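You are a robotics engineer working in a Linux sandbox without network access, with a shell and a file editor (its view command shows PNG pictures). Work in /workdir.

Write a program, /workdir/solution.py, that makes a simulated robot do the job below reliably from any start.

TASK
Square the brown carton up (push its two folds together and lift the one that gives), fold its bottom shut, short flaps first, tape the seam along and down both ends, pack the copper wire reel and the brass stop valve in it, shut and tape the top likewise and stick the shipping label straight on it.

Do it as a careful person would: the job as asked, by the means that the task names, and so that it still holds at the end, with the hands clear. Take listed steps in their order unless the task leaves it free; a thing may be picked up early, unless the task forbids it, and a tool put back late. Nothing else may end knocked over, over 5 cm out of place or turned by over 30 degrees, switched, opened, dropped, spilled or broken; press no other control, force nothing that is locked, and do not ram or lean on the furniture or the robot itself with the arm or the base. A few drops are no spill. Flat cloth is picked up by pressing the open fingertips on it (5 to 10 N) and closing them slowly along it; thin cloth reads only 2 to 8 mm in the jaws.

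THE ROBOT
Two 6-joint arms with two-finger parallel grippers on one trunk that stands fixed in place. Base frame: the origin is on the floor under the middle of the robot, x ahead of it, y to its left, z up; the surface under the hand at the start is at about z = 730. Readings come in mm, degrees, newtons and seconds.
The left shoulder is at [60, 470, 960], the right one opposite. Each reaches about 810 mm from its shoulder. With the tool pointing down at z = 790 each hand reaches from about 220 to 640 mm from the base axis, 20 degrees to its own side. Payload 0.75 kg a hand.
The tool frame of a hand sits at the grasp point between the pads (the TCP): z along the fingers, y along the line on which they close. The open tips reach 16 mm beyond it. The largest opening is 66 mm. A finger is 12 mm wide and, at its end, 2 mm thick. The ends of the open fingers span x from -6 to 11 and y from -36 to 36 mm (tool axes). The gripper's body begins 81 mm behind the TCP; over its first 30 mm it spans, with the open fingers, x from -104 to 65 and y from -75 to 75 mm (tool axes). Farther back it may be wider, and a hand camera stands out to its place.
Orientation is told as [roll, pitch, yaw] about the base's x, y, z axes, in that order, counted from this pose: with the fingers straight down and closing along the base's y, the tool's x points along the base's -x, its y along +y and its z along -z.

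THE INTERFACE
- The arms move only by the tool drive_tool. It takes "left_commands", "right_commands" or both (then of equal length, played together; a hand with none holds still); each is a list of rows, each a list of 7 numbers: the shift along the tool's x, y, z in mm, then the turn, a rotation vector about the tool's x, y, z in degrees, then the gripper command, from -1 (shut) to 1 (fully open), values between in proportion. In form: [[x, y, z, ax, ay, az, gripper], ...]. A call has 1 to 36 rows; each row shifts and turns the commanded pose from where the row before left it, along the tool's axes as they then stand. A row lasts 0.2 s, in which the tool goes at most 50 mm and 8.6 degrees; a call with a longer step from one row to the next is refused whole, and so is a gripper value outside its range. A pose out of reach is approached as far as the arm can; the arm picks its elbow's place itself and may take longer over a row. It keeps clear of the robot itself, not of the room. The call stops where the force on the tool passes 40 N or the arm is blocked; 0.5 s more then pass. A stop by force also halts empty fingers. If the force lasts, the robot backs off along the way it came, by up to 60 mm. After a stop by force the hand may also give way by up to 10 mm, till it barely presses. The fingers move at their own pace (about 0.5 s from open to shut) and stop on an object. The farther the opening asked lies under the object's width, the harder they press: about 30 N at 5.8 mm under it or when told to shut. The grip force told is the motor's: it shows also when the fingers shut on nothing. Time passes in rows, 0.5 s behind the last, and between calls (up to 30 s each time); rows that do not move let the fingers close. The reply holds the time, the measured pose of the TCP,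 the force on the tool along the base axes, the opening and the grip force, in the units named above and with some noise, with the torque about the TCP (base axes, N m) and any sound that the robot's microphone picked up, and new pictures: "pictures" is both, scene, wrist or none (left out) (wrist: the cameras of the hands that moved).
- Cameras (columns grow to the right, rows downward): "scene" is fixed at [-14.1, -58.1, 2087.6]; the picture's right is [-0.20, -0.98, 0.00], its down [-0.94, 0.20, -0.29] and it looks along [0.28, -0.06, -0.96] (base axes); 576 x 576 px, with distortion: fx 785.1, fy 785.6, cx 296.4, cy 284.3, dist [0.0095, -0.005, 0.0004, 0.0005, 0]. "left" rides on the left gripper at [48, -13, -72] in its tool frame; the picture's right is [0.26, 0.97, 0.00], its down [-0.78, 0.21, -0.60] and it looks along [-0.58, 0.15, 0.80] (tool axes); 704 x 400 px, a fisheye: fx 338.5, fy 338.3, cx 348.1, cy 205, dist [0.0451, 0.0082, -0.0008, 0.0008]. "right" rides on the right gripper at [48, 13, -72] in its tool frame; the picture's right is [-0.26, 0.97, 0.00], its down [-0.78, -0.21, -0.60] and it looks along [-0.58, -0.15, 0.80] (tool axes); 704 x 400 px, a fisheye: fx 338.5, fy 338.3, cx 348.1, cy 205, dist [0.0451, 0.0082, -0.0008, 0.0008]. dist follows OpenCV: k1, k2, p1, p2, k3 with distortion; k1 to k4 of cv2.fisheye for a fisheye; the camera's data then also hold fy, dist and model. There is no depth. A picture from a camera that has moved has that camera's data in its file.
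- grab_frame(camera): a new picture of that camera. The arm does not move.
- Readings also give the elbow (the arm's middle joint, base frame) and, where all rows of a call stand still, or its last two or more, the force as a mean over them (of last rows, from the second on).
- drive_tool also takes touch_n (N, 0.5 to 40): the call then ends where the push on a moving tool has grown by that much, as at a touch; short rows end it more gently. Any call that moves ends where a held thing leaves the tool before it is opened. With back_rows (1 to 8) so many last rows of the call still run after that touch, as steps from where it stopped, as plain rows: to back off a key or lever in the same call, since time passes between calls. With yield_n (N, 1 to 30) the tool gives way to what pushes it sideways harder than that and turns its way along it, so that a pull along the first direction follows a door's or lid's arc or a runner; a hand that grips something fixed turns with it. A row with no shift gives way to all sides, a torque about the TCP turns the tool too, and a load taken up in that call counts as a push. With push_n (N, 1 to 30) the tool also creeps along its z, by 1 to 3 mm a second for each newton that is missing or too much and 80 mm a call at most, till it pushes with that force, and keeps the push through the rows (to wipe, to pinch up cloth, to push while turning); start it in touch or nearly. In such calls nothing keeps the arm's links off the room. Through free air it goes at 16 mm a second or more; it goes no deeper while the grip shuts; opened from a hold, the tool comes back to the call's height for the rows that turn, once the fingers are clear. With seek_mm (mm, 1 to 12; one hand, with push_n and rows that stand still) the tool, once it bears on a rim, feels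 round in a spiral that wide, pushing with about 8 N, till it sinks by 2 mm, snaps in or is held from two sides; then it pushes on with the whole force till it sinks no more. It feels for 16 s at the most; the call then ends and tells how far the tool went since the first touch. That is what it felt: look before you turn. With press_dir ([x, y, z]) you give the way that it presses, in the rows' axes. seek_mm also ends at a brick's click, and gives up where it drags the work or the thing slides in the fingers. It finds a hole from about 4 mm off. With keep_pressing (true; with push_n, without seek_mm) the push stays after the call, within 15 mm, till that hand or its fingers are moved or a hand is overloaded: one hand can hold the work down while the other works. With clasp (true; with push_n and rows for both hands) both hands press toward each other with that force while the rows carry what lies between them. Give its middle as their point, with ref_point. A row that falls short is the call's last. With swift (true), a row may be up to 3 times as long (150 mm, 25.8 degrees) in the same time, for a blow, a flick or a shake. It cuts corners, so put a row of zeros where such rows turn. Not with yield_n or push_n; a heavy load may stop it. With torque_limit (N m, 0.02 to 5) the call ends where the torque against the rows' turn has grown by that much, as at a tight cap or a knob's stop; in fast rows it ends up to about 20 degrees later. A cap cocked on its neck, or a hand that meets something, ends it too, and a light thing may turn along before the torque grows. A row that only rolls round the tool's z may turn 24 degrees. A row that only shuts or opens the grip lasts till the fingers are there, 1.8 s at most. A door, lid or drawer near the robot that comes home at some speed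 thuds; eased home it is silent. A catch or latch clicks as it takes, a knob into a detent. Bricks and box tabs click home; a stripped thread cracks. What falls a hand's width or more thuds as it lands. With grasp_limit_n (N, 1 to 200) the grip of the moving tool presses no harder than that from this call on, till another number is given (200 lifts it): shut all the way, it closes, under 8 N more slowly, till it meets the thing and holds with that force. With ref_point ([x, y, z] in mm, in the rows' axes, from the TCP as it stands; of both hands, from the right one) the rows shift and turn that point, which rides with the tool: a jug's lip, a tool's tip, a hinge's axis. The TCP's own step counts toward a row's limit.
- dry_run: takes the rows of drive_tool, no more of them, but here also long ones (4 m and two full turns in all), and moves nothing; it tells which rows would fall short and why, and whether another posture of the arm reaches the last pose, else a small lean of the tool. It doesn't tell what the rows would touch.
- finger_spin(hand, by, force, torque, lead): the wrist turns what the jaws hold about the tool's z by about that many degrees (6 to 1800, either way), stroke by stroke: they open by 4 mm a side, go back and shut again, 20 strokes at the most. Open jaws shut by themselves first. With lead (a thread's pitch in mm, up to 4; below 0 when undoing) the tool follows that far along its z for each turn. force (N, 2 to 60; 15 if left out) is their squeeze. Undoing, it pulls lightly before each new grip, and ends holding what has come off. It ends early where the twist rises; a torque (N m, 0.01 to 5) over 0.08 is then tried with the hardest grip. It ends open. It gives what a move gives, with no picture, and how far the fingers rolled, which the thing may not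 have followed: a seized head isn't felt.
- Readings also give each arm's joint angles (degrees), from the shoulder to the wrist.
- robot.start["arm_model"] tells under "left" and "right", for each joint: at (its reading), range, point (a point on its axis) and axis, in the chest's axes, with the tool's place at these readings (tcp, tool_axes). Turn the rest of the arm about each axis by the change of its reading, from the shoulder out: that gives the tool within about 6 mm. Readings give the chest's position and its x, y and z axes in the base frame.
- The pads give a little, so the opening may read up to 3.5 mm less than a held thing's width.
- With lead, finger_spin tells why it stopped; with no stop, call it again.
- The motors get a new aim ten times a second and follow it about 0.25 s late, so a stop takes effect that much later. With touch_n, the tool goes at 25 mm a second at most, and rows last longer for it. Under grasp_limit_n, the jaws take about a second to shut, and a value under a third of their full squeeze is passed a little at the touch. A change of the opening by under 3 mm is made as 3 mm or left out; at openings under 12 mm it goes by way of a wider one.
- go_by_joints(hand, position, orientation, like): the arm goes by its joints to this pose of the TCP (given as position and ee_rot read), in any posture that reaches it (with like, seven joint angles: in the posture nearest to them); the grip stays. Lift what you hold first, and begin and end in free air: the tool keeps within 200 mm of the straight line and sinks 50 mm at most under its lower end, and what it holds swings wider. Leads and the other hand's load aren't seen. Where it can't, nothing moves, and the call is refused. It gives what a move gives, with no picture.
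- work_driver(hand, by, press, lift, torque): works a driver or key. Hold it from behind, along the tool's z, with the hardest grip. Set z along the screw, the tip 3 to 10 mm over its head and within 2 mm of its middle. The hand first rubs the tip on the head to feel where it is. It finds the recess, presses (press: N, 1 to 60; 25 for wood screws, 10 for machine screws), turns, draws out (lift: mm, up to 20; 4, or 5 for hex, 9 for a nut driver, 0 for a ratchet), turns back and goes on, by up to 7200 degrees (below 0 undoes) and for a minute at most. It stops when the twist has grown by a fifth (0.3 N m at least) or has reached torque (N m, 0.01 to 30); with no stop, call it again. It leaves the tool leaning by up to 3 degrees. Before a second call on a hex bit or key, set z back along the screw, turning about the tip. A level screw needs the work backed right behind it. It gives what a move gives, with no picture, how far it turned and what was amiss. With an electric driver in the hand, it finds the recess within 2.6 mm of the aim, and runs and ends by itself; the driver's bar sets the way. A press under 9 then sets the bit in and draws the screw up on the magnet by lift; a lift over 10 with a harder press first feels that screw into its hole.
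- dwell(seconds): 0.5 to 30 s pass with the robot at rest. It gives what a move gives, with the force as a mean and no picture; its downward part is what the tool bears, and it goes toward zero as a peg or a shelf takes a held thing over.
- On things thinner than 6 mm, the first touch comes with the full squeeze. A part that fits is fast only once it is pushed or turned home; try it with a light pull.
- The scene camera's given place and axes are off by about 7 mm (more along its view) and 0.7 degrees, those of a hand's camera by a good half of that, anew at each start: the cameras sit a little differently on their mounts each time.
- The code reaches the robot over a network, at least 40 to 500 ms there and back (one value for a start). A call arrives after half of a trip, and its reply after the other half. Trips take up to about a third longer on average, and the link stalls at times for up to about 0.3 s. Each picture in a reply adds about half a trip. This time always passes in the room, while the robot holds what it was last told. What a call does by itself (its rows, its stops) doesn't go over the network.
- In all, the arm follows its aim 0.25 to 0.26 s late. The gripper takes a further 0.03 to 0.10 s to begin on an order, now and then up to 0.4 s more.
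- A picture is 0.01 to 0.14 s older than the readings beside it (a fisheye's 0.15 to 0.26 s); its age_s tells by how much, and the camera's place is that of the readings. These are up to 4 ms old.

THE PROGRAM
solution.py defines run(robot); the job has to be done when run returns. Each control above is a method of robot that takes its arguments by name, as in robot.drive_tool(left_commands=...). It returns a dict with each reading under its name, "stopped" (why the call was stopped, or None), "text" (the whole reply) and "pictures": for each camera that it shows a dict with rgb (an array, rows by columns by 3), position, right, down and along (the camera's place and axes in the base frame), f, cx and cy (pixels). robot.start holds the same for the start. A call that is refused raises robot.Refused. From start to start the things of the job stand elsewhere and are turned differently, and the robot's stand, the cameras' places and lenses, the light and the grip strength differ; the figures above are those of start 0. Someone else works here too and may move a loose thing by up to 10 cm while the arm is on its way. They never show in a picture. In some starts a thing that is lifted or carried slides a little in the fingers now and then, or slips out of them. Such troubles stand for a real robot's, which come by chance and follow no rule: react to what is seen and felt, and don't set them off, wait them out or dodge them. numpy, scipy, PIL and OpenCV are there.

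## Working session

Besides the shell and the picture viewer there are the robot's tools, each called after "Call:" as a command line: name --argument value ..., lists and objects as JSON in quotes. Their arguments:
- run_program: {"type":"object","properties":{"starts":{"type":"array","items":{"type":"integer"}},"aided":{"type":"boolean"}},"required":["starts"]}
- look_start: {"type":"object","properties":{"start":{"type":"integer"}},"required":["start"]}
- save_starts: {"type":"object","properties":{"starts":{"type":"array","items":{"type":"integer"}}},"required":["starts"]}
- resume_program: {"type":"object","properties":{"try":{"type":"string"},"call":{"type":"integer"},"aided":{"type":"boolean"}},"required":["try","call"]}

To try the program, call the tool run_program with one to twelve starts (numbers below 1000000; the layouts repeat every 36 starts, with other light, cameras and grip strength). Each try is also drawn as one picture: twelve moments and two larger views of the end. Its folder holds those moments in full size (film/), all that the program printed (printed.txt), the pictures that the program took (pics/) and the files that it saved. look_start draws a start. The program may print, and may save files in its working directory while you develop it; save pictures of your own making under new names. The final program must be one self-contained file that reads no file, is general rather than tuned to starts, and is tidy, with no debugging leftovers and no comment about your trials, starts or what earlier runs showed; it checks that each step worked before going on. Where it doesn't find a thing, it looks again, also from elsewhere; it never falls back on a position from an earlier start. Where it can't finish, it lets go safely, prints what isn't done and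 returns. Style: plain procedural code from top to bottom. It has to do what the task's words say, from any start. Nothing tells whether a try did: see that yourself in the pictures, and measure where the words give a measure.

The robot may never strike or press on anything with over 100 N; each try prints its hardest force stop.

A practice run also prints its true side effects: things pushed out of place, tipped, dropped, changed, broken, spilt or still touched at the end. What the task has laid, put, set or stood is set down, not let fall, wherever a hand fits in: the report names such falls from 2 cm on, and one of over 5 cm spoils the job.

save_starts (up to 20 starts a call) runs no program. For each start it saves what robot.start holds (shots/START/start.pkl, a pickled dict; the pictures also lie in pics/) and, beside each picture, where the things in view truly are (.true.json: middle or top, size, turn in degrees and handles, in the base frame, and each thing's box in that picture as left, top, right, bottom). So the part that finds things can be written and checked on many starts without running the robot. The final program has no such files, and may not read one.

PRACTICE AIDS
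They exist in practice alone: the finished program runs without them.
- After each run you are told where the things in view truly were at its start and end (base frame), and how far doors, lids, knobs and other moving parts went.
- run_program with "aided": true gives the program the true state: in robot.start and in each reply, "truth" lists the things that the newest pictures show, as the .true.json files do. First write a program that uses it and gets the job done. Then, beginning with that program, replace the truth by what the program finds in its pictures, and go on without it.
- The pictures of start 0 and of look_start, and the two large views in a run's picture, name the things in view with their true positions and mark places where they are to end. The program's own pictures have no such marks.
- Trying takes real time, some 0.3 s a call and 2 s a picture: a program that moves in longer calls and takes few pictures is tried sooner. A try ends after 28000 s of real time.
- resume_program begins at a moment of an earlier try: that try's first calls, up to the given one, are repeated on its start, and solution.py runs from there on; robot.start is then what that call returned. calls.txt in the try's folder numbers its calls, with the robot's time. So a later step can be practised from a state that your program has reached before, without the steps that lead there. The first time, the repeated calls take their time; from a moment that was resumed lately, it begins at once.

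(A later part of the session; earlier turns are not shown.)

```bash
cd /workdir; cat src/f_job.py
```

```text
# ---------------------------------------------------------------- the job

def survey():
    ROOM["unknown"] = [solid((600, 0, TABLE + 60), (900, 3000, 120))]
    views = look_around()
    if not calibrate(views):
        views += look_around(8)
        if not calibrate(views):
            raise Trouble("the pictures do not tell where the hands truly are")
    for hand in HANDS:
        anchor(hand)
    learn_colours(views)
    for name in SHAPES:
        find(name, views)
    gun = THINGS["gun"]
    ROOM["unknown"] = [solid(own(gun, [0, -400, 30]), (900, 600, 60), rot(Z, gun[3]))]


def slide(flat, goal):
    """Slides the flat carton to the goal; where the left hand cannot reach it, the right one brings it half way."""
    def room_for(option):
        for hand, way in drag_way(flat, *option).items():
            yield from margins(hand, way, 0, obstacles("table", "flat carton"))

    options = [(goal, {LEFT: (x, y), RIGHT: (x + 270, y)}) for y in (0, -35, -90) for x in (-50, -90)]
    halfway = flat + np.r_[own(goal, 75 * X) - own(flat, 75 * X), 0] / 2
    ways = drag_way(flat, *choose(options + [(halfway, {RIGHT: (75, 0)})], room_for, "to slide the carton", 6))
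    for hand in ways:
        set_jaws(hand, 0, 0)
    if LEFT not in ways:
        travel(left=ASIDE)
    approach(**ways)
    if has_moved("flat carton", photograph(*HANDS, "scene")):
        return
    go(**{hand: way[1:3] for hand, way in ways.items()}, step=8, still=1)
    felt = {hand: (actual(hand)[2] - TABLE - 10) * Z for hand in ways}
    go(**{hand: [moved(pose, felt[hand]) for pose in way[3:-1]] for hand, way in ways.items()}, step=8)
    go(**{hand: way[-1] for hand, way in ways.items()})
    note("flat carton", goal)


def feel_table(flat):
    """Rests the fingers on the table beside the folds, and corrects each arm's height by that."""
    go(*beside_folds(flat, 14, 20), step=15)
    go(*[(*pose[:2], -4 * Z) for pose in beside_folds(flat, -3, 20)], step=4, still=2)
    errors = STATE["errors"].copy()
    misses = [TABLE - actual(hand, [8, 0, 16])[2] for hand in HANDS]
    if np.abs(misses).max() > 9:
        raise Trouble("the fingers did not come down on the table")
    errors[[8, 26, 38]] += [*misses, np.mean(misses)]
    adopt(errors)


def span():
    return norm(actual(LEFT, FOLD_EDGE) - actual(RIGHT, FOLD_EDGE))


def make_room():
    for name in GOODS:
        if THINGS[name][1] < NEAREST_Y:
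            pass_on(name)
    stand, goal = standing_place(work_place(UPSIDE_DOWN)), None
    STATE["stand"] = stand
    for _ in range(5):
        flat = find("flat carton", look_at(own(THINGS["flat carton"], 75 * X)))
        if min(squaring_margins(flat, stand, obstacles("table", "flat carton"))) > 10:
            return
        goal = squaring_place(flat, stand) if goal is None else goal
        if norm((goal - flat) * [1, 1, 0, 3]) < 8:
            return
        slide(flat, goal)
    raise Trouble("the carton would not slide to where there is room")


def square_up():
    flat, stand = THINGS["flat carton"], STATE["stand"]
    way = opening_way(flat, stand)
    for hand in HANDS:
        set_jaws(hand, 40, 0)
    approach(*unzip([beside_folds(flat, 70, 20)] + way))
    if has_moved("flat carton", photograph(*HANDS, "scene")):
        raise Trouble("the carton has been moved")
    feel_table(flat)
    go(*beside_folds(flat, 0, -6), step=2)
    go(*way[0], still=2, lead=False)
    if span() < 360:
        raise Trouble("a hand has slipped over its fold")
    go(*unzip(way[1:4]), step=4, still=2, lead=False)
    if span() > 362:
        raise Trouble("the carton did not open")
    del ROOM["flat carton"]
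    go(*unzip(way[4:]), step=10, turn=4, still=2)
    turning, lowering, leaving = standing_way(stand)
    go(*unzip(turning), step=12)
    call("dwell", seconds=8)
    if abs(span() - 160) > 15:
        raise Trouble("the carton has slipped from between the hands")
    go(*unzip(lowering), step=8, still=1)
    go(*unzip(leaving), step=8)
    note_carton(place=stand, waist=UPSIDE_DOWN, shear=10, flaps=np.zeros(4), lying=False)
    look_at_carton()


def fold_end_flaps():
    for side in (1, 0):
        for tries_left in (3, 2, 1, 0):
            if CARTON["flaps"][side] > 79:
                break
            if not tries_left:
                raise Trouble("a short flap does not stay down")
            hinge, inward = side_of(CARTON["place"], CARTON["waist"], side, CARTON["shear"])
            way = choose([short_flap_way(hinge, inward, turn) for turn in (1 - 2 * (side == 0), 1 - 2 * side)],
                         lambda way: margins(RIGHT, way, 66, obstacles("table", "carton")), "to fold a short flap", 10)
            travel(ASIDE, entry(RIGHT, way))
            go(right=way[1:-2], step=6, turn=4, still=1)
            set_jaws(RIGHT, 30)
            call("dwell", seconds=3.5)
            set_jaws(RIGHT, 66)
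            go(right=way[-2:], step=12)
            CARTON["flaps"][side] = 87
            look_at_carton(side)


def carry(way):
    coming, lifting, carrying, leaving = way
    set_jaws(LEFT, 0, 0)
    set_jaws(RIGHT, 50, 0)
    approach(*unzip(sum(way, [])))
    go(*unzip(coming[1:]), step=10)
    go(*unzip(lifting), step=4)
    go(*unzip(carrying), step=15, turn=6)
    go(*unzip(leaving), step=5)


def shift_carton():
    """Brings the carton to where there is room to work on it, unless it is there."""
    waist = CARTON["waist"]
    for _ in range(3):
        if min(work_margins(CARTON["place"], waist)) > 14:
            return
        work = work_place(waist)
        if norm((CARTON["place"] - work) * [1, 1, 0, 3]) < 12:
            return
        carry(shifting_way(CARTON["place"], work, waist))
        note_carton(place=work)
        look_at_carton()
    raise Trouble("the carton does not stay where there is room")


def fold_side_flaps():
    """Both hands shut the long flaps; then the left one reaches over the seam and holds them both."""
    place, waist = CARTON["place"], CARTON["waist"]
    ways = unzip(long_flaps_way(place, waist, CARTON["shear"], CARTON["flaps"][2:]))
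    for hand in HANDS:
        set_jaws(hand, 0, 0)
    approach(*ways)
    go(*[way[1:-1] for way in ways], step=6, still=3)
    if max(actual(hand)[2] for hand in HANDS) > TABLE + waist + 66:
        raise Trouble("a long flap does not shut")
    go(left=holding_way(place, waist)["ahead"], step=6)
    go(right=ways[1][-1], step=12)
    note_carton(shear=0, flaps=np.full(4, 90.0))
    if not measure_carton(look_at(own(place, (waist + 50) * Z), hands=[RIGHT]) + photograph(LEFT)):
        raise Trouble("the carton is not shut")


def fold_flaps():
    fold_end_flaps()
    shift_carton()


def hover_over(name, hand, way_for):
    """Brings a hand to the start of its way to a thing, till its camera finds the thing where the way leads."""
    for _ in range(3):
        approach(**{hand: way_for(THINGS[name])})
        if not has_moved(name, photograph(hand)):
            way = way_for(THINGS[name])
            approach(**{hand: way})
            return way
    raise Trouble(f"the {name} is not where it was")


def take_gun():
    def way_for(gun):
        way = best_lifting_way(gun, GUN_GRIP)
        return [moved(way[0], 90 * Z), moved(way[0], 25 * Z)] + way

    set_jaws(RIGHT, 66, 0)
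    way = hover_over("gun", RIGHT, way_for)
    set_jaws(RIGHT, 43, 0)
    go(right=way[1:3], step=8, still=1)
    set_jaws(RIGHT, 0, 4)
    if not 12 < opening(RIGHT) < 28:
        set_jaws(RIGHT, 43)
        raise Trouble("the gun's handle is not in the jaws")
    del ROOM["gun"]
    STATE.setdefault("gun's place", THINGS["gun"])
    STATE["grip"] = GUN_GRIP
    photograph(RIGHT)
    ARM[RIGHT].update(held="gun", load=(2, 8 * Z), carried=carried_gun(GUN_GRIP))
    go(right=way[3:-2], step=12, turn=4)
    ARM[RIGHT].update(load=(4.3, GUN_GRIP[0] + GUN_GRIP[1] @ [20, -8, 26]))
    go(right=way[-2:], step=15, turn=4)


def put_gun_back():
    way = best_lifting_way(STATE["gun's place"], STATE["grip"])[::-1]
    approach(right=way)
    go(right=[way[1], moved(way[2], 2 * Z)], step=12, turn=4)
    ARM[RIGHT].update(load=(2, 8 * Z))
    go(right=way[3:], step=12, turn=4)
    ARM[RIGHT].update(EMPTY)
    note("gun", STATE.pop("gun's place"))
    set_jaws(RIGHT, 43, 4)
    go(right=moved(way[-1], 90 * Z))


def go_till_heard(sound, way):
    STATE["sounds"] = ""
    for waypoint in way:
        if sound not in STATE["sounds"]:
            go(right=waypoint, step=4, turn=3, still=1)


def lay_strip():
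    grip = STATE["grip"]
    strip, holding = strip_way(CARTON["place"], CARTON["waist"], grip), holding_way(CARTON["place"], CARTON["waist"])
    ARM[RIGHT]["point"] = grip[0] + grip[1] @ ROLLER
    approach(right=whole(strip))
    photograph(*HANDS, "scene")
    go(left=(*aimed(LEFT), -13 * Z))
    go(right=strip["coming"][1:], step=10)
    go_till_heard("rip", strip["starting"])
    go(right=strip["rising"], step=4, turn=3)
    go(left=(*aimed(LEFT), -6 * Z))
    go(right=strip["first"], step=4, turn=3)
    go(left=holding["yielding"], step=15)
    go(right=strip["second"], step=6, turn=3)
    go(left=holding["behind"], step=12)
    go(right=strip["falling"], step=3.5, turn=3)
    go_till_heard("snap", strip["cutting"])
    go(right=strip["leaving"], step=8)
    go(left=holding["leaving"], step=20)


def tape_seam():
    fold_side_flaps()
    take_gun()
    lay_strip()
    put_gun_back()
    if not tape_shown(look_at_carton() + look_at_ends()).all():
        raise Trouble("the tape is not all along the seam and down both ends")


def turn_over():
    goal = packing_place(CARTON["place"])
    if not CARTON["lying"]:
        carry(tipping_way(CARTON["place"], goal))
        note_carton(place=shifted(goal, -6 * X), lying=True)
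        look_at_carton()
    carry(righting_way(CARTON["place"], goal))
    note_carton(place=goal, waist=UPRIGHT, shear=0, flaps=np.zeros(4), lying=False)
    look_at_carton()


def spread_flaps():
    ways = unzip(spread_way(CARTON["place"]))
    for hand in HANDS:
        set_jaws(hand, 0, 0)
    approach(*ways)
    go(*[way[1:-3] for way in ways], step=6, still=10)
    go(*[way[-3:] for way in ways], step=10)
    CARTON["flaps"][2:] = -30
    look_at_carton(2, 3)
    if CARTON["flaps"][2:].max() > -15:
        raise Trouble("a long flap does not stay open")


def pick(name, hand):
    """Lifts the reel or the valve by its top rim; gives the hand's lean."""
    grasp = []

    def way_for(place):
        grasp[:] = best_grasp(hand, place, LEANS[hand], obstacles("table", name))[0] or ()
        if not grasp:
            raise Trouble(f"the {hand} hand cannot get at the {name}")
        return grasp_way(place, *grasp)

    set_jaws(hand, 66, 0)
    way = hover_over(name, hand, way_for)
    go(**{hand: way[1:]}, step=8, still=1)
    set_jaws(hand, 0, 4)
    if abs(opening(hand) - GOODS[name]) > 6:
        set_jaws(hand, 66)
        raise Trouble(f"the {name} is not in the jaws")
    del ROOM[name]
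    STATE["way back"] = way
    ARM[hand].update(held=name, carried=[shell(-36, 36, -36, 36, 10, 48)], load=(2, 30 * Z))
    go(**{hand: way[1::-1]}, step=12)
    return grasp[1]


def set_down(hand, way):
    approach(**{hand: way})
    go(**{hand: way[1:-1]}, step=15)
    go(**{hand: way[-1]}, step=4, still=2)
    ARM[hand].update(EMPTY)
    set_jaws(hand, min(opening(hand) + 16, 66), 4)
    go(**{hand: way[-2::-1]}, step=15)


def pass_on(name):
    """The left hand brings a thing to where the right one can take it, if there is such a place."""
    grasp = best_grasp(LEFT, THINGS[name], LEANS[LEFT], obstacles("table", name))[0]
    if grasp is None or relay_place(name, grasp[1]) is None:
        return
    travel(right=ASIDE)
    lean = pick(name, LEFT)
    foot = relay_place(name, lean)
    if foot is None:
        raise Trouble(f"there is no room to set the {name} down")
    set_down(LEFT, grasp_way(foot, *best_grasp(LEFT, foot, [lean], obstacles("table"))[0]))
    note(name, np.r_[foot[:3], THINGS[name][3]])


def pack():
    place, inside = CARTON["place"], look_inside()
    for name in sorted(set(GOODS) - set(inside), key=lambda name: norm(THINGS[name][:3] - SHOULDER[RIGHT][0])):
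        if name not in ROOM:
            find(name, look_around())
        if best_grasp(RIGHT, THINGS[name], LEANS[RIGHT], obstacles("table", name))[1] < 10:
            pass_on(name)
        travel(left=ASIDE)
        pick(name, RIGHT)
        x = inside[name] = -np.copysign(36, sum(inside.values())) if inside else 34 if name == "reel" else -34
        set_down(RIGHT, grasp_way(own(place, [x, 0, 8]), place[3] + 180 * (x > 0), 0, (205, 20, 0)))
    if len(look_inside()) < 2:
        raise Trouble("the reel and the valve are not both in the carton")
    look_at_carton()


def peel_label():
    shift_carton()
    set_jaws(LEFT, 66, 0)
    travel(right=ASIDE)
    way = hover_over("label", LEFT, peeling_way)
    set_jaws(LEFT, 26, 0)
    go(left=way[1:4], step=6, still=1)
    set_jaws(LEFT, 0, 4)
    go(left=way[4:], step=6)
    photograph(LEFT, "scene")
    ARM[LEFT].update(held="label", carried=[shell(-36, 40, -40, 0, 16, 114)])


def stick_label():
    laying, dabbing = label_way(CARTON["place"]), dabbing_way(CARTON["place"])
    held = ARM[LEFT]["held"]
    if held:
        approach(left=laying)
        go(left=laying[1:-3], step=4)
        ARM[LEFT].update(EMPTY)
    set_jaws(RIGHT, 0, 0)
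    approach(right=dabbing)
    go(right=dabbing[1:12], step=8)
    if held:
        set_jaws(LEFT, 10, 0)
        go(left=laying[-3], still=2)
        go(left=laying[-2:], step=5)
    go(right=dabbing[12:], step=8)
    views = look_at_carton()
    middle = shifted(CARTON["place"], [0, LABEL_Y, UPRIGHT + 52.5 - 75]) - [0, 0, 0, 90]
    place, score = search(views, (SHAPES["label"][0][:2], []), middle, (24, 24), 16)
    STATE["label"] = place - middle, score
    if score < 0.5 or abs(place[3] - middle[3]) > 5:
        raise Trouble("the label does not lie flat and straight on the top")


def erect():
    make_room()
    square_up()


# ---------------------------------------------------------------- when something goes wrong

def draw_back(hand):
    """Takes a hand away from what it may be touching."""
    p, axes = aimed(hand)
    away = [30 * Z] * 2 if ARM[hand]["held"] else [25 * unit(Z - axes[:, 2]), 40 * Z]
    with suppress(Trouble):
        go(**{hand: [(p, axes), (p + away[0], axes), (p + sum(away), axes)]}, step=8)


def let_go():
    """Puts back what the hands hold, but for the label, and takes them out of the way."""
    for hand in HANDS:
        name = ARM[hand]["held"]
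        if name in ("gun", *GOODS) and opening(hand) < 8:
            note(name, THINGS[name] if name == "gun" else np.r_[actual(hand)[:2], THINGS[name][2:]])
            ARM[hand].update(EMPTY)
        draw_back(hand)
    for hand in HANDS:
        name = ARM[hand]["held"]
        if name == "gun":
            put_gun_back()
        elif name in GOODS:
            set_down(hand, STATE["way back"])
            note(name, THINGS[name])
        if name != "label":
            set_jaws(hand, 66, 0)
    travel(ASIDE, ASIDE)


def take_stock():
    """Looks for everything anew."""
    if "carton" in ROOM:
        look_at_carton(*range(4))
    views = look_around()
    for name in set(SHAPES) & set(ROOM):
        spot(name, views)


def accomplish(step):
    """Tells whether a step has worked, in one of a few attempts."""
    for attempt in range(4):
        try:
            if attempt and step is not survey:
                take_stock()
            step()
            return True
        except (Trouble, STATE["robot"].Refused) as trouble:
            print(f"Trouble: {trouble}.")
            with suppress(Trouble, STATE["robot"].Refused):
                let_go()
    return False


STEPS = [("find the things", survey), ("square the carton up", erect),
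         ("fold the bottom's short flaps", fold_flaps), ("shut and tape the bottom", tape_seam), ("turn the carton over", turn_over),
         ("open the top wide", spread_flaps), ("pack the reel and the valve", pack), ("fold the top's short flaps", fold_flaps),
         ("shut and tape the top", tape_seam), ("take the label", peel_label), ("stick the label on", stick_label)]


def run(robot):
    wake(robot)
    for done, (_, step) in enumerate(STEPS):
        if not accomplish(step):
            print("Not done: " + "; ".join(words for words, _ in STEPS[done:]) + ".")
            return
    with suppress(Trouble):
        travel(ASIDE, ASIDE)
    print("The carton is packed, taped and labelled.")
```

```bash
cd /workdir; cat src/e_look.py src/dev.py
```

```text
# ---------------------------------------------------------------- looking

SURVEY = [[29, -12, 131, 108, 23, 11], [24, 30, 73, 25, 72, -91], [49, 9, 107, -51, 64, -85], [25, -17, 131, -52, 46, -83],
          [-11, -8, 107, 32, 74, -26], [-43, 1, 130, 68, 97, -23], [-1, 18, 76, 39, 93, 32], [22, 34, 54, 3, 83, 34],
          [36, 36, 52, 27, 88, 44]]
ASIDE = [0, -10, 95, 0, 85, 0]
LEAST_SCORE = {"flat carton": 0.38, "reel": 0.45, "valve": 0.42, "gun": 0.5, "label": 0.55}
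CARTON = {}  # the standing carton: its place, waist, shear, the angles of its upper flaps, and whether it lies on its end


def look_around(swing=0):
    """Pictures of the whole table from all sides; swing turns the first joint, for other views than before."""
    views = []
    for k, q in enumerate(np.add(SURVEY, swing * np.eye(6)[0])):
        if min(gap(*outline(hand, q), obstacles()) for hand in HANDS) > 20:
            travel(q, q)
            views += photograph(*HANDS, *["scene"] * (k in (4, 5)))
    return views


def viewpoint(hand, target, eyes):
    """Joint angles at which a hand's camera looks at the target between the open jaws, from the first eye that it can."""
    lens, sight = np.array([48, -13 * SIDE[hand], -72]), frame([-0.44, 0.11 * SIDE[hand], 0.91], X)
    turns = [(target + eye, frame(-eye, -Z) @ rot(Z, roll) @ sight.T) for eye in eyes for roll in (0, 30, -30, 60, -60, 180)]
    pose = choose([(eye - axes @ lens, axes) for eye, axes in turns],
                  lambda pose: margins(hand, [pose], 66, obstacles()), "to look from")
    return entry(hand, [pose])


def look_at(target, swing=0, hands=HANDS, height=230):
    """Pictures of a place by the hands, each from the side of its shoulder, and by the scene camera."""
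    goals = {}
    for hand in hands:
        home = heading(azimuth(SHOULDER[hand][0] - target) - SIDE[hand] * swing)
        goals[hand] = viewpoint(hand, target, [reach * home + height * Z for reach in (170, 220, 280, 340, 420, 500)])
        set_jaws(hand, 66, 0)
    travel(**goals)
    return photograph(*hands, "scene")


def spot(name, views):
    """Searches the views for a thing, first where it was, and notes where it is."""
    views = [dict(view, free=blot(view["free"].copy(), view, corners(ROOM.get("carton", ())))) for view in views]
    searches = [(THINGS[name], (16, 16), 10), (THINGS[name], (110, 110), REGIONS[name][2])] if name in THINGS else []
    for near, span, swing in searches + [REGIONS[name]]:
        place, score = search(views, SHAPES[name], np.array(near, float), span, swing, 9 if name in ("reel", "valve") else 11)
        if score > LEAST_SCORE[name]:
            note(name, place)
            return True
    return False


def find(name, views):
    """Where a thing is, by these views or else by more."""
    if not spot(name, views) and not any(spot(name, look_around(swing)) for swing in (-8, 8)):
        raise Trouble(f"the {name} is nowhere to be seen")
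    return THINGS[name]


def has_moved(name, views):
    """Whether the views fail to show a thing where it was; if they show it elsewhere, that is noted."""
    before = THINGS[name]
    return not spot(name, views) or norm(THINGS[name][:2] - before[:2]) > 6


def plates(waist, shear, flaps, lying=False):
    """The wall, the upper flap and the lower flap of each side, in the carton's own axes."""
    sides = []
    for side, angle in enumerate(flaps):
        hinge, inward = side_of(np.zeros(4), waist, side, shear)
        length, height = (146, 93) if side < 2 else (216, 101)
        sides.append([solid(hinge - height / 2 * Z, (4, length + 8, height), frame(Z, inward))])
        for start, up, bend in ((hinge, Z, angle), (hinge - height * Z, -Z, 0 if waist == UPSIDE_DOWN else 90)):
            along = cos(bend) * up + sin(bend) * inward
            sides[-1].append(solid(start + 38 * along, (4, length, 76), frame(along, cos(bend) * inward - sin(bend) * up)))
    turn = rot(Y, -90 * lying)
    return [[(turn @ (middle - waist * Z) + (114 if lying else waist) * Z, turn @ axes, half) for middle, axes, half in side]
            for side in sides]


def note_carton(**found):
    CARTON.update(found)
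    place = CARTON["place"]
    blocks = sum(plates(CARTON["waist"], CARTON["shear"], CARTON["flaps"], CARTON["lying"]), [])
    ROOM["carton"] = [(own(place, middle), rot(Z, place[3]) @ axes, half) for middle, axes, half in blocks]


def carton_shape(state, only=None):
    """The edges of the carton's plates; of one upper flap only, if a side is named."""
    sides = plates(state["waist"], state["shear"], state["flaps"], state["lying"])
    segments = [middle + (np.array(segment)[:, ::-1] * half) @ axes.T
                for middle, axes, half in (sum(sides, []) if only is None else sides[only][1:2])
                for face in (1, -1) for segment in rectangle(-1, 1, -1, 1, face)[:4 if only is None else 3]]
    return [lines(1, segments, 12 if only is None else 6)], [(middle, axes, half + 0.3) for middle, axes, half in sum(sides, [])]


def measure_carton(views, sides=()):
    """Fits the carton's place, its shear and the angles of some upper flaps to the views; tells whether it is there."""
    def best(expected, changes, shape_for, blur):
        scores = [agreement(views, shape_for(expected + change), state["place"][None], blur)[0] for change in changes]
        return expected + changes[np.argmax(scores - 0.002 * np.abs(changes))]

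    state = dict(CARTON, flaps=CARTON["flaps"].copy())
    state["place"], score = max((search(views, carton_shape(state), state["place"], *extent)
                                 for extent in (((16, 16), 8), ((110, 110), 20, 11))), key=lambda pair: pair[1])
    for coarse, blur in ((True, 2), (False, 0.8)):
        if state["shear"]:
            state["shear"] = best(state["shear"], np.arange(-24, 25, 3) if coarse else np.arange(-4, 5),
                                  lambda shear: carton_shape(dict(state, shear=shear)), blur)
        for side in sides:
            changes = np.arange(-45, 106, 3) - state["flaps"][side] if coarse else np.arange(-4, 5)
            state["flaps"][side] = best(state["flaps"][side], changes, lambda angle: carton_shape(
                dict(state, flaps=np.where(np.arange(4) == side, angle, state["flaps"])), side), blur)
        state["place"], score = refine(views, carton_shape(state), state["place"], 2 * blur, blur)
    STATE["score"] = score
    if score > 0.22:
        note_carton(**state)
    return score > 0.22


def look_at_carton(*sides):
    for swing in (0, 25, -20):
        views = look_at(own(CARTON["place"], (CARTON["waist"] + 50) * Z), swing)
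        if measure_carton(views, sides):
            return views
    raise Trouble("the carton is not as it should be")


def look_inside():
    """Which of the reel and the valve stand in the open carton, and how far along it."""
    place, found = CARTON["place"], {}
    set_jaws(RIGHT, 66, 0)
    travel(ASIDE, viewpoint(RIGHT, place[:3], [[0, -k, z] for z in (300, 330) for k in (10, 40)]))
    views = photograph(RIGHT)
    for name in GOODS:
        foot, score = search(views, SHAPES[name], place + [0, 0, 8, 0], (85, 50), REGIONS[name][2], 9)
        STATE["score " + name] = score
        if score > LEAST_SCORE[name]:
            found[name] = (foot - place)[:3] @ heading(place[3])
            ROOM.pop(name, None)
    return found


def look_at_ends():
    """Pictures of both end walls of the carton."""
    views, place = [], CARTON["place"]
    for s in (1, -1):
        eyes = [rot(Z, place[3]) @ [s * x, -y, z] for x, y, z in ((90, 120, 130), (70, 150, 160), (60, 200, 200), (50, 260, 220))]
        travel(right=viewpoint(RIGHT, own(place, [114 * s, 0, CARTON["waist"] + 20]), eyes))
        views += photograph(RIGHT)
    return views


def tape_shown(views):
    """For points along the seam and down both ends, whether a view shows tape there, against the card beside it."""
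    top = CARTON["waist"] + 52.5
    seam = [((x, 0, top), Z) for x in range(-104, 105, 13)] + [((114 * s, 0, top - z), s * X) for s in (1, -1) for z in (10, 20, 32)]
    points, normals = (np.array(part, float) for part in zip(*seam))
    spots = own(CARTON["place"], points[:, None] + np.array([-12, 12, -42, 42])[:, None] * Y)
    contrast = np.zeros(len(points))
    for view in views:
        pixels = project(view, spots)
        facing = (unit(view["pose"][0] - spots[:, 0]) * (normals @ rot(Z, CARTON["place"][3]).T)).sum(1) > 0.25
        warmth = sample(brightness(view), pixels) @ [1, 0, -1]
        seen = facing & sample(view["free"], pixels).all(1)
        contrast = np.maximum(contrast, seen * (warmth[:, :2].min(1) - warmth[:, 2:].mean(1)))
    STATE["contrast"] = contrast
    return contrast > 0.07


# ================================================================ DEV
import sys, builtins, pickle, glob, os, time, traceback, base64, zlib
np.set_printoptions(precision=0, suppress=True, linewidth=200)
DEV = {'log': [], 'truth': {}, 'moves': 0, 'marks': [], 'cases': [], 'stop': None, 'resume': None}
def say(*a): print(*a, file=open('say.txt', 'a'))
_call = call
def _note(r, control):
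    for t in r.get('truth') or []:
        o = DEV['truth'].get(t['name']); held = [ARM[h].get('held') for h in HANDS]
        if o and t['name'] in NAMES.values() and not any(NAMES.get(n) == t['name'] for n in held) and o.get('call') == DEV['moves'] - 1 and norm(np.subtract(t['centre'], o['centre'])) > 8:
            near = min(norm(np.array(STATE['reply'][h + '_position']) - t['centre']) for h in HANDS)
            if t['name'] != 'brown carton' or min(ARM[h]['jaws'] for h in HANDS) > 60: say(f"!! moved #{DEV['moves']} {t['name']} {o['centre']} {o['yaw']} -> {t['centre']} {t['yaw']} tilt {t['tilt']} hand {near:.0f}")
    for t in r.get('truth') or []: DEV['truth'][t['name'].replace('brown carton ', '')] = dict(t, call=DEV['moves'], t=r.get('time_s', STATE.get('reply', r).get('time_s')))
    DEV['log'].append(dict({k: v for k, v in r.items() if k not in ('pictures', 'arm_model')}, control=control, arm={h: dict(ARM[h]) for h in HANDS}, errors=STATE.get('errors'),
                           carton=pickle.loads(pickle.dumps(CARTON)), pics={k: {a: b for a, b in v.items() if a != 'rgb'} for k, v in (r.get('pictures') or {}).items()}))
def call(control, **arguments):
    r = _call(control, **arguments)
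    DEV['moves'] += 1
    _note(r, control)
    if r.get('stopped') or (r.get('heard') or '').replace('rip', '').strip(', ') or 'out of reach' in r.get('text', ''): say(f"   #{DEV['moves']} t{r['time_s']}", (r.get('stopped') or '')[:120], r.get('heard') or '', *[l for l in r['text'].split('\n') if 'out of reach' in l])
    return r
def T(n): return DEV['truth'][n]
def dump():
    pickle.dump({k: DEV[k] for k in ('log', 'marks', 'cases', 'truth')}, open('log.pkl', 'wb'))
def checkpoint(tag):
    s = {k: v for k, v in STATE.items() if k not in ('robot', 'reply')}
    pickle.dump(dict(STATE=s, ARM=ARM, ROOM=ROOM, THINGS=THINGS, CARTON=CARTON, truth=DEV['truth'], moves=DEV['moves'], tag=tag), open(f'cp_{tag}.pkl', 'wb'))
    say(f"== {tag} call {DEV['moves']} t{STATE['reply']['time_s']}")
def restore(robot, blob):
    d = pickle.loads(zlib.decompress(base64.b64decode(blob)))
    STATE.update(d['STATE'], robot=robot, reply=robot.start)
    for k, v in (('ARM', ARM), ('ROOM', ROOM), ('THINGS', THINGS), ('CARTON', CARTON)): v.clear(); v.update(d[k])
    DEV.update(truth=d['truth'], moves=d['moves'])
    return d['tag']
NAMES = {'flat carton': 'brown carton', 'gun': 'red tape gun', 'reel': 'copper wire reel', 'valve': 'brass stop valve', 'label': 'shipping label'}
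def true_carton(tr=None, state=None):
    tr = tr or DEV['truth']; state = state or CARTON
    f, b = np.array(tr['brown carton']['centre']), np.array(tr['back wall']['centre']); O = (f + b) / 2
    end = 'bottom' if state['waist'] == UPSIDE_DOWN else 'top'
    if state['lying']: return dict(place=np.r_[O[:2], TABLE, wrap(azimuth(f - b) - 90, 180)], shear=0, flaps=np.full(4, 90.), z=O[2])
    yaw = wrap(tr['brown carton']['yaw'], 180); flaps = np.zeros(4)
    for n in ('left', 'right', 'front', 'back'):
        t = tr.get(f'{n} {end} flap')
        if t is None: continue
        d = (t['pivot'] - O) @ rot(Z, yaw); flaps[int(d[0] < 0) if n in ('left', 'right') else 2 + int(d[1] < 0)] = t['now']
    return dict(place=np.r_[O[:2], TABLE, yaw], shear=wrap(azimuth(f - b) - yaw - 90, 180), flaps=flaps, z=O[2])
def brief(c): return f"{c['place'][[0, 1]].round(1).tolist()} yaw {c['place'][3]:.1f} sh {c['shear']:.0f} fl {np.array(c['flaps'])}" + (f" z{c['z'] - TABLE:.0f}" if 'z' in c else '')
_measure = globals().get('measure_carton')
def measure_carton(views, sides=()):
    ok = _measure(views, sides); o = f"   seen {ok} {brief(CARTON)} sc {STATE.get('score', 0):.2f}"
    if DEV['truth']:
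        t = true_carton(); o += f" err {(CARTON['place'] - t['place'])[[0, 1, 3]].round(1).tolist()} true sh {t['shear']:.0f} {t['flaps']} z{t['z'] - TABLE:.0f}"
    say(o); return ok
_spot = spot
def spot(name, views):
    ok = _spot(name, views); t = DEV['truth'].get(NAMES[name])
    say(f"   spot {name} {ok and THINGS[name][[0, 1, 3]]}", f"err {np.r_[THINGS[name][:2] - t['centre'][:2], wrap(THINGS[name][3] - t['yaw'], 180)].round(1).tolist()}" if ok and t else '', f"sc {STATE.get('score', 0):.2f}")
    return ok
_search = search
def search(*a, **k):
    r = _search(*a, **k); STATE['score'] = r[1]; return r
_roomiest = roomiest
def roomiest(*a):
    r = _roomiest(*a); STATE['margin'] = r[1]; return r
def traced(name, after=lambda r, *a: ''):
    f = globals()[name]
    def g(*a, **k):
        r = f(*a, **k); say(f"   {name} #{DEV['moves']}", after(r, *a)); return r
    globals()[name] = g
traced('work_place', lambda r, *a: f"{r[[0, 1, 3]]} m{STATE['margin']:.0f}")
traced('squaring_place', lambda r, *a: f"{r[[0, 1, 3]]} m{STATE['margin']:.0f}")
traced('standing_place', lambda r, *a: f"{r[[0, 1, 3]]} m{STATE['margin']:.0f}")
traced('packing_place', lambda r, *a: f"{r[[0, 1, 3]]} m{STATE['margin']:.0f}")
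traced('relay_place', lambda r, *a: f"{r if r is None else r[[0, 1, 3]]} m{STATE['margin']:.0f}")
traced('tape_shown', lambda r, *a: (100 * STATE['contrast']))
traced('stick_label', lambda r, *a: f"{STATE['label'][0].round(1).tolist()} sc {STATE['label'][1]:.2f} true {T('shipping label')['centre']} {T('shipping label')['yaw']}" if DEV['truth'] else STATE['label'])
STEPS[-1] = (STEPS[-1][0], stick_label)
traced('span', lambda r: f"{r:.1f}")
traced('feel_table', lambda r, *a: STATE['errors'][[8, 26]].round(1).tolist())
for _n in ('slide', 'take_gun', 'lay_strip', 'put_gun_back', 'pick', 'set_down', 'carry'): traced(_n, lambda r, *a: f"w {opening(LEFT)} {opening(RIGHT)}")
traced('look_inside', lambda r, *a: f"{ {k: round(v) for k, v in r.items()} } {[round(STATE.get('score ' + n, 0), 2) for n in ('reel', 'valve')]} true {[(T(NAMES[n])['centre'], T(NAMES[n])['tilt']) for n in ('reel', 'valve')] if DEV['truth'] else ''}")
_let_go = let_go
def let_go():
    e = sys.exc_info()[1]; say('!!', str(e)[:110], [(f.name, f.lineno) for f in traceback.extract_tb(e.__traceback__) if f.name not in ('g', 'play', 'call')][1:])
    DEV['troubles'] = DEV.get('troubles', 0) + 1
    checkpoint(f"t{DEV['troubles']}"); dump()
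    if DEV['troubles'] > DEV.get('most', 3): raise KeyboardInterrupt
    try: _let_go()
    except Exception as e: say('!! let_go', repr(e)[:110], [(f.name, f.lineno) for f in traceback.extract_tb(e.__traceback__)][1:]); raise
def print(*a, **k):
    if k: builtins.print(*a, **k)
def run(robot):
    _note(robot.start, 'start')
    first = restore(robot, DEV['resume']) if DEV['resume'] else (wake(robot), 0)[1]
    try:
        if isinstance(first, str): first = STATE['step']; _let_go(); take_stock()
        for k, (words, step) in enumerate(STEPS):
            if k < first: continue
            STATE['step'] = k; checkpoint(k)
            if k == DEV['stop']: break
            if not accomplish(step): say('FAIL', words); break
        else: travel(ASIDE, ASIDE); checkpoint(len(STEPS))
    except BaseException as e: say('ERR', repr(e), [(f.name, f.lineno) for f in traceback.extract_tb(e.__traceback__)][1:]); checkpoint('err')
    finally: dump()
```

```bash
cd /workdir; ls runs | tail -12; cat t17.py; cat t21.py; cat t18.py; cat x8.py; cat last.sh; cat sm.py
```

```text
071_start1
072_start0
072_start2
072_start3
072_start4
073_start4
074_start0
074_start3
074_start4
074_start5
075_start3
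076_start3
"""t17.py RUN A B: roller (by kinematics) and true gun in the true carton's axes"""
exec(open('/workdir/off.py').read())
run=glob.glob(f'/workdir/runs/{sys.argv[1]}*')[0];D=pickle.load(open(run+'/log.pkl','rb'));reset()
cps=sorted(pickle.load(open(f,'rb'))['moves'] for f in glob.glob(run+'/cp_*.pkl'));first=cps[0] if cps and cps[0]>2 else 0
tr={}
for i,r in enumerate(D['log']):
    n=i+first
    for t in r.get('truth') or []: tr[t['name'].replace('brown carton ','')]=dict(t,n=n)
    if not int(sys.argv[2])<=n<=int(sys.argv[3]) or r['control'] in('grab_frame','start'): continue
    STATE['reply']=r
    for h in HANDS: ARM[h].update(r['arm'][h])
    c=r['carton'];pl=c['place'];R=rot(Z,pl[3]);top=own(pl,(c['waist']+52.5)*Z)
    p,ax=forward(RIGHT,joints(RIGHT));pt=ARM[RIGHT]['point'];pa,aa=aimed(RIGHT)
    G=ax@GUN_GRIP[1];lean=np.degrees(np.arctan2((R.T@G[:,0])[0],-G[2,0]));g=tr['red tape gun']
    O=(np.array(tr['brown carton']['centre'])+tr['back wall']['centre'])/2
    q=joints(RIGHT);a=ARM[RIGHT];qc=inverse(RIGHT,a['command'],read_joints(RIGHT),SHOULDER[RIGHT])+a['offset']+droop(RIGHT,q)[0];J=lever(RIGHT,q,pt)
    band=droop(RIGHT,q)[1];W=1/(band*STIFFNESS+0.03);F=np.linalg.lstsq(J*W[:,None],STIFFNESS*(qc-q)*W,rcond=None)[0]
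    print(f"#{n} aim{((pa+aa@pt-top)@R).round()} is{((p+ax@pt-top)@R)} F{(ARM[RIGHT]['push']@R).round()[[0,2]]} F6 {STIFFNESS[5]*(qc-q)[5]:.2f}/{(J@R[:,0])[5]:.3f} ax{np.degrees((R.T@G[:,2])[[0,2]]).round()} lean{lean:.0f} w{opening(RIGHT)} box{((O-pl[:3])@R)[:2].round()}",'gun',((np.array(g['centre'])-p)@ax).round() if g['n']==n else '-',r.get('heard') or '')
"""t21.py RUN A B: the true gun in the right tool's axes"""
exec(open('/workdir/off.py').read())
run=glob.glob(f'/workdir/runs/{sys.argv[1]}*')[0];D=pickle.load(open(run+'/log.pkl','rb'));reset()
cps=sorted(pickle.load(open(f,'rb'))['moves'] for f in glob.glob(run+'/cp_*.pkl'));first=cps[0] if cps and cps[0]>2 else 0
for i,r in enumerate(D['log']):
    n=i+first
    if not int(sys.argv[2])<=n<=int(sys.argv[3]) or r['control'] in('grab_frame','start'): continue
    STATE['reply']=r
    for h in HANDS: ARM[h].update(r['arm'][h])
    g=[t for t in r.get('truth') or [] if 'gun' in t['name']];p,ax=forward(RIGHT,joints(RIGHT))
    if g and opening(RIGHT)<50: g=g[0];print(f"#{n} tip z {actual(RIGHT)[2]-TABLE:.1f} w{opening(RIGHT)} gun",((np.array(g['centre'])-p)@ax).round(),g['yaw'],g['tilt'],'hand yaw',round(azimuth(-ax[:,0])),'tilt',round(np.degrees(np.arccos(-ax[2,2]))))
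exec(open('/workdir/off.py').read());from truths import truth
state('074_start3',3)
G=np.array([[*t['centre'][:2],t['yaw']] for s in range(36) for n,t in truth(s).items() if 'gun' in n]) if isinstance(truth(0),dict) else None
print(len(G),G.min(0),G.max(0));print(G[np.argsort(G[:,1])].astype(int).tolist())
def mkgrip(a,h,piv):
    T=rot(Y,-piv)@DOWN;tcp=np.array([a,-17,h])-T@TIP;return -T.T@tcp,T.T
def wp(place,waist,grip,along,height,lean):
    top,onward=own(place,(waist+52.5)*Z),-heading(place[3])
    axes=frame(np.cross(Z,onward),-cos(lean)*Z-sin(lean)*onward)@grip[1].T
    return top+along*onward+height*Z-axes@(grip[0]+grip[1]@ROLLER),axes
S=ROOM['beam']+ROOM['arm bases']+ROOM['leaflets']
for piv in (0,20,35,50):
    g=mkgrip(-36,3,piv)
    for x,y,yaw in ((415,-110,0),(440,-110,0),(415,-110,-10),(415,-70,0),(415,-150,0)):
        o=f'piv{piv} {x},{y},{yaw}:'
        for waist in (UPSIDE_DOWN,UPRIGHT):
            pl=np.array([x,y,TABLE,yaw])
            for L in (58,70,80,90):
                way=[wp(pl,waist,g,*r) for r in ((-165,30,15),(-126,-50,10),(-106,16,25),(0,12,40),(100,12,45),(122,12,58),(132,5,L),(126,-40,L),(126,-40,58),(126,-40,35))]
                o+=f' {min(margins(RIGHT,way,20,S,carried_gun(g))):4.0f}'
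            o+=' |'
        print(o)
def mkgrip(a,h,piv):
    T_=rot(Y,-piv)@DOWN;tcp=np.array([a,-17,h])-T_@TIP;return -T_.T@tcp,T_.T
def tape_seam():
    global GUN_GRIP
    travel(left=ASIDE)
    for a,h,piv in ((-38,18,0),(-41,10,0),(-43,5,0),(-36,7,30)):
        GUN_GRIP=g=mkgrip(a,h,piv)
        def rel():
            photograph(RIGHT);t=T('red tape gun');p,R=forward(RIGHT,joints(RIGHT));return ((np.array(t['centre'])-p)@R-g[0])@g[1]
        take_gun();say((a,h,piv),'lifted',rel(),opening(RIGHT))
        gun=STATE["gun's place"];way=best_lifting_way(gun,g);pt=g[0]+g[1]@ROLLER;ARM[RIGHT]['point']=pt
        p,R=way[-1];G=R@g[1];r=p+way[-1][1]@pt;r[2]=TABLE+12.5
        go(right=[(r+60*Z-R@pt,R),(r+8*Z-R@pt,R)],step=10,still=1)
        o=''
        for F_ in (0,4,6,8,10,12,14):
            go(right=(r-R@pt,R,-F_*Z),step=4,still=2)
            q=joints(RIGHT);A_=ARM[RIGHT];qc=inverse(RIGHT,A_['command'],read_joints(RIGHT),SHOULDER[RIGHT])+A_['offset']+droop(RIGHT,q)[0]
            o+=f" [{actual(RIGHT,pt)[2]-r[2]:.0f} {opening(RIGHT)} {STIFFNESS[5]*(qc-q)[5]:.2f}]" 
        go(right=(r+60*Z-R@pt,R),step=10,still=1);say(o,'after',rel(),opening(RIGHT))
        put_gun_back()
    raise KeyboardInterrupt
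STEPS[3]=('x',tape_seam)
R=$(ls -d runs/* | tail -1); echo $R; cat $R/say.txt | cut -c1-${1:-230}
"""sm.py RUN [-v]: short report of all starts of a run"""
import sys,glob,re
for d in sorted(glob.glob(f'/workdir/runs/{sys.argv[1]}*')):
    L=open(d+'/say.txt').read().split('\n');print('#####',d[14:]);step=''
    for k,l in enumerate(L):
        if l.startswith('=='): step=l;continue
        e=re.search(r'err \[([^\]]*)\]',l);big=e and max(abs(float(x)) for x in e[1].split(',')[:2 if 'reel' in l else 3])>3.5
        odd='False' in l or l.startswith(('ERR','FAIL','!!')) or 'stopped' in l or 'reach' in l or 'thud' in l or 'stick_label' in l or 'blocked' in l
        if big or odd or '-v' in sys.argv or any(x.startswith(('ERR','FAIL')) for x in L[k+1:k+3]):
            print((step+'\n' if step else '')+l[:210]);step=''
    print('   end:',[l for l in L if l.startswith('==')][-1])
```

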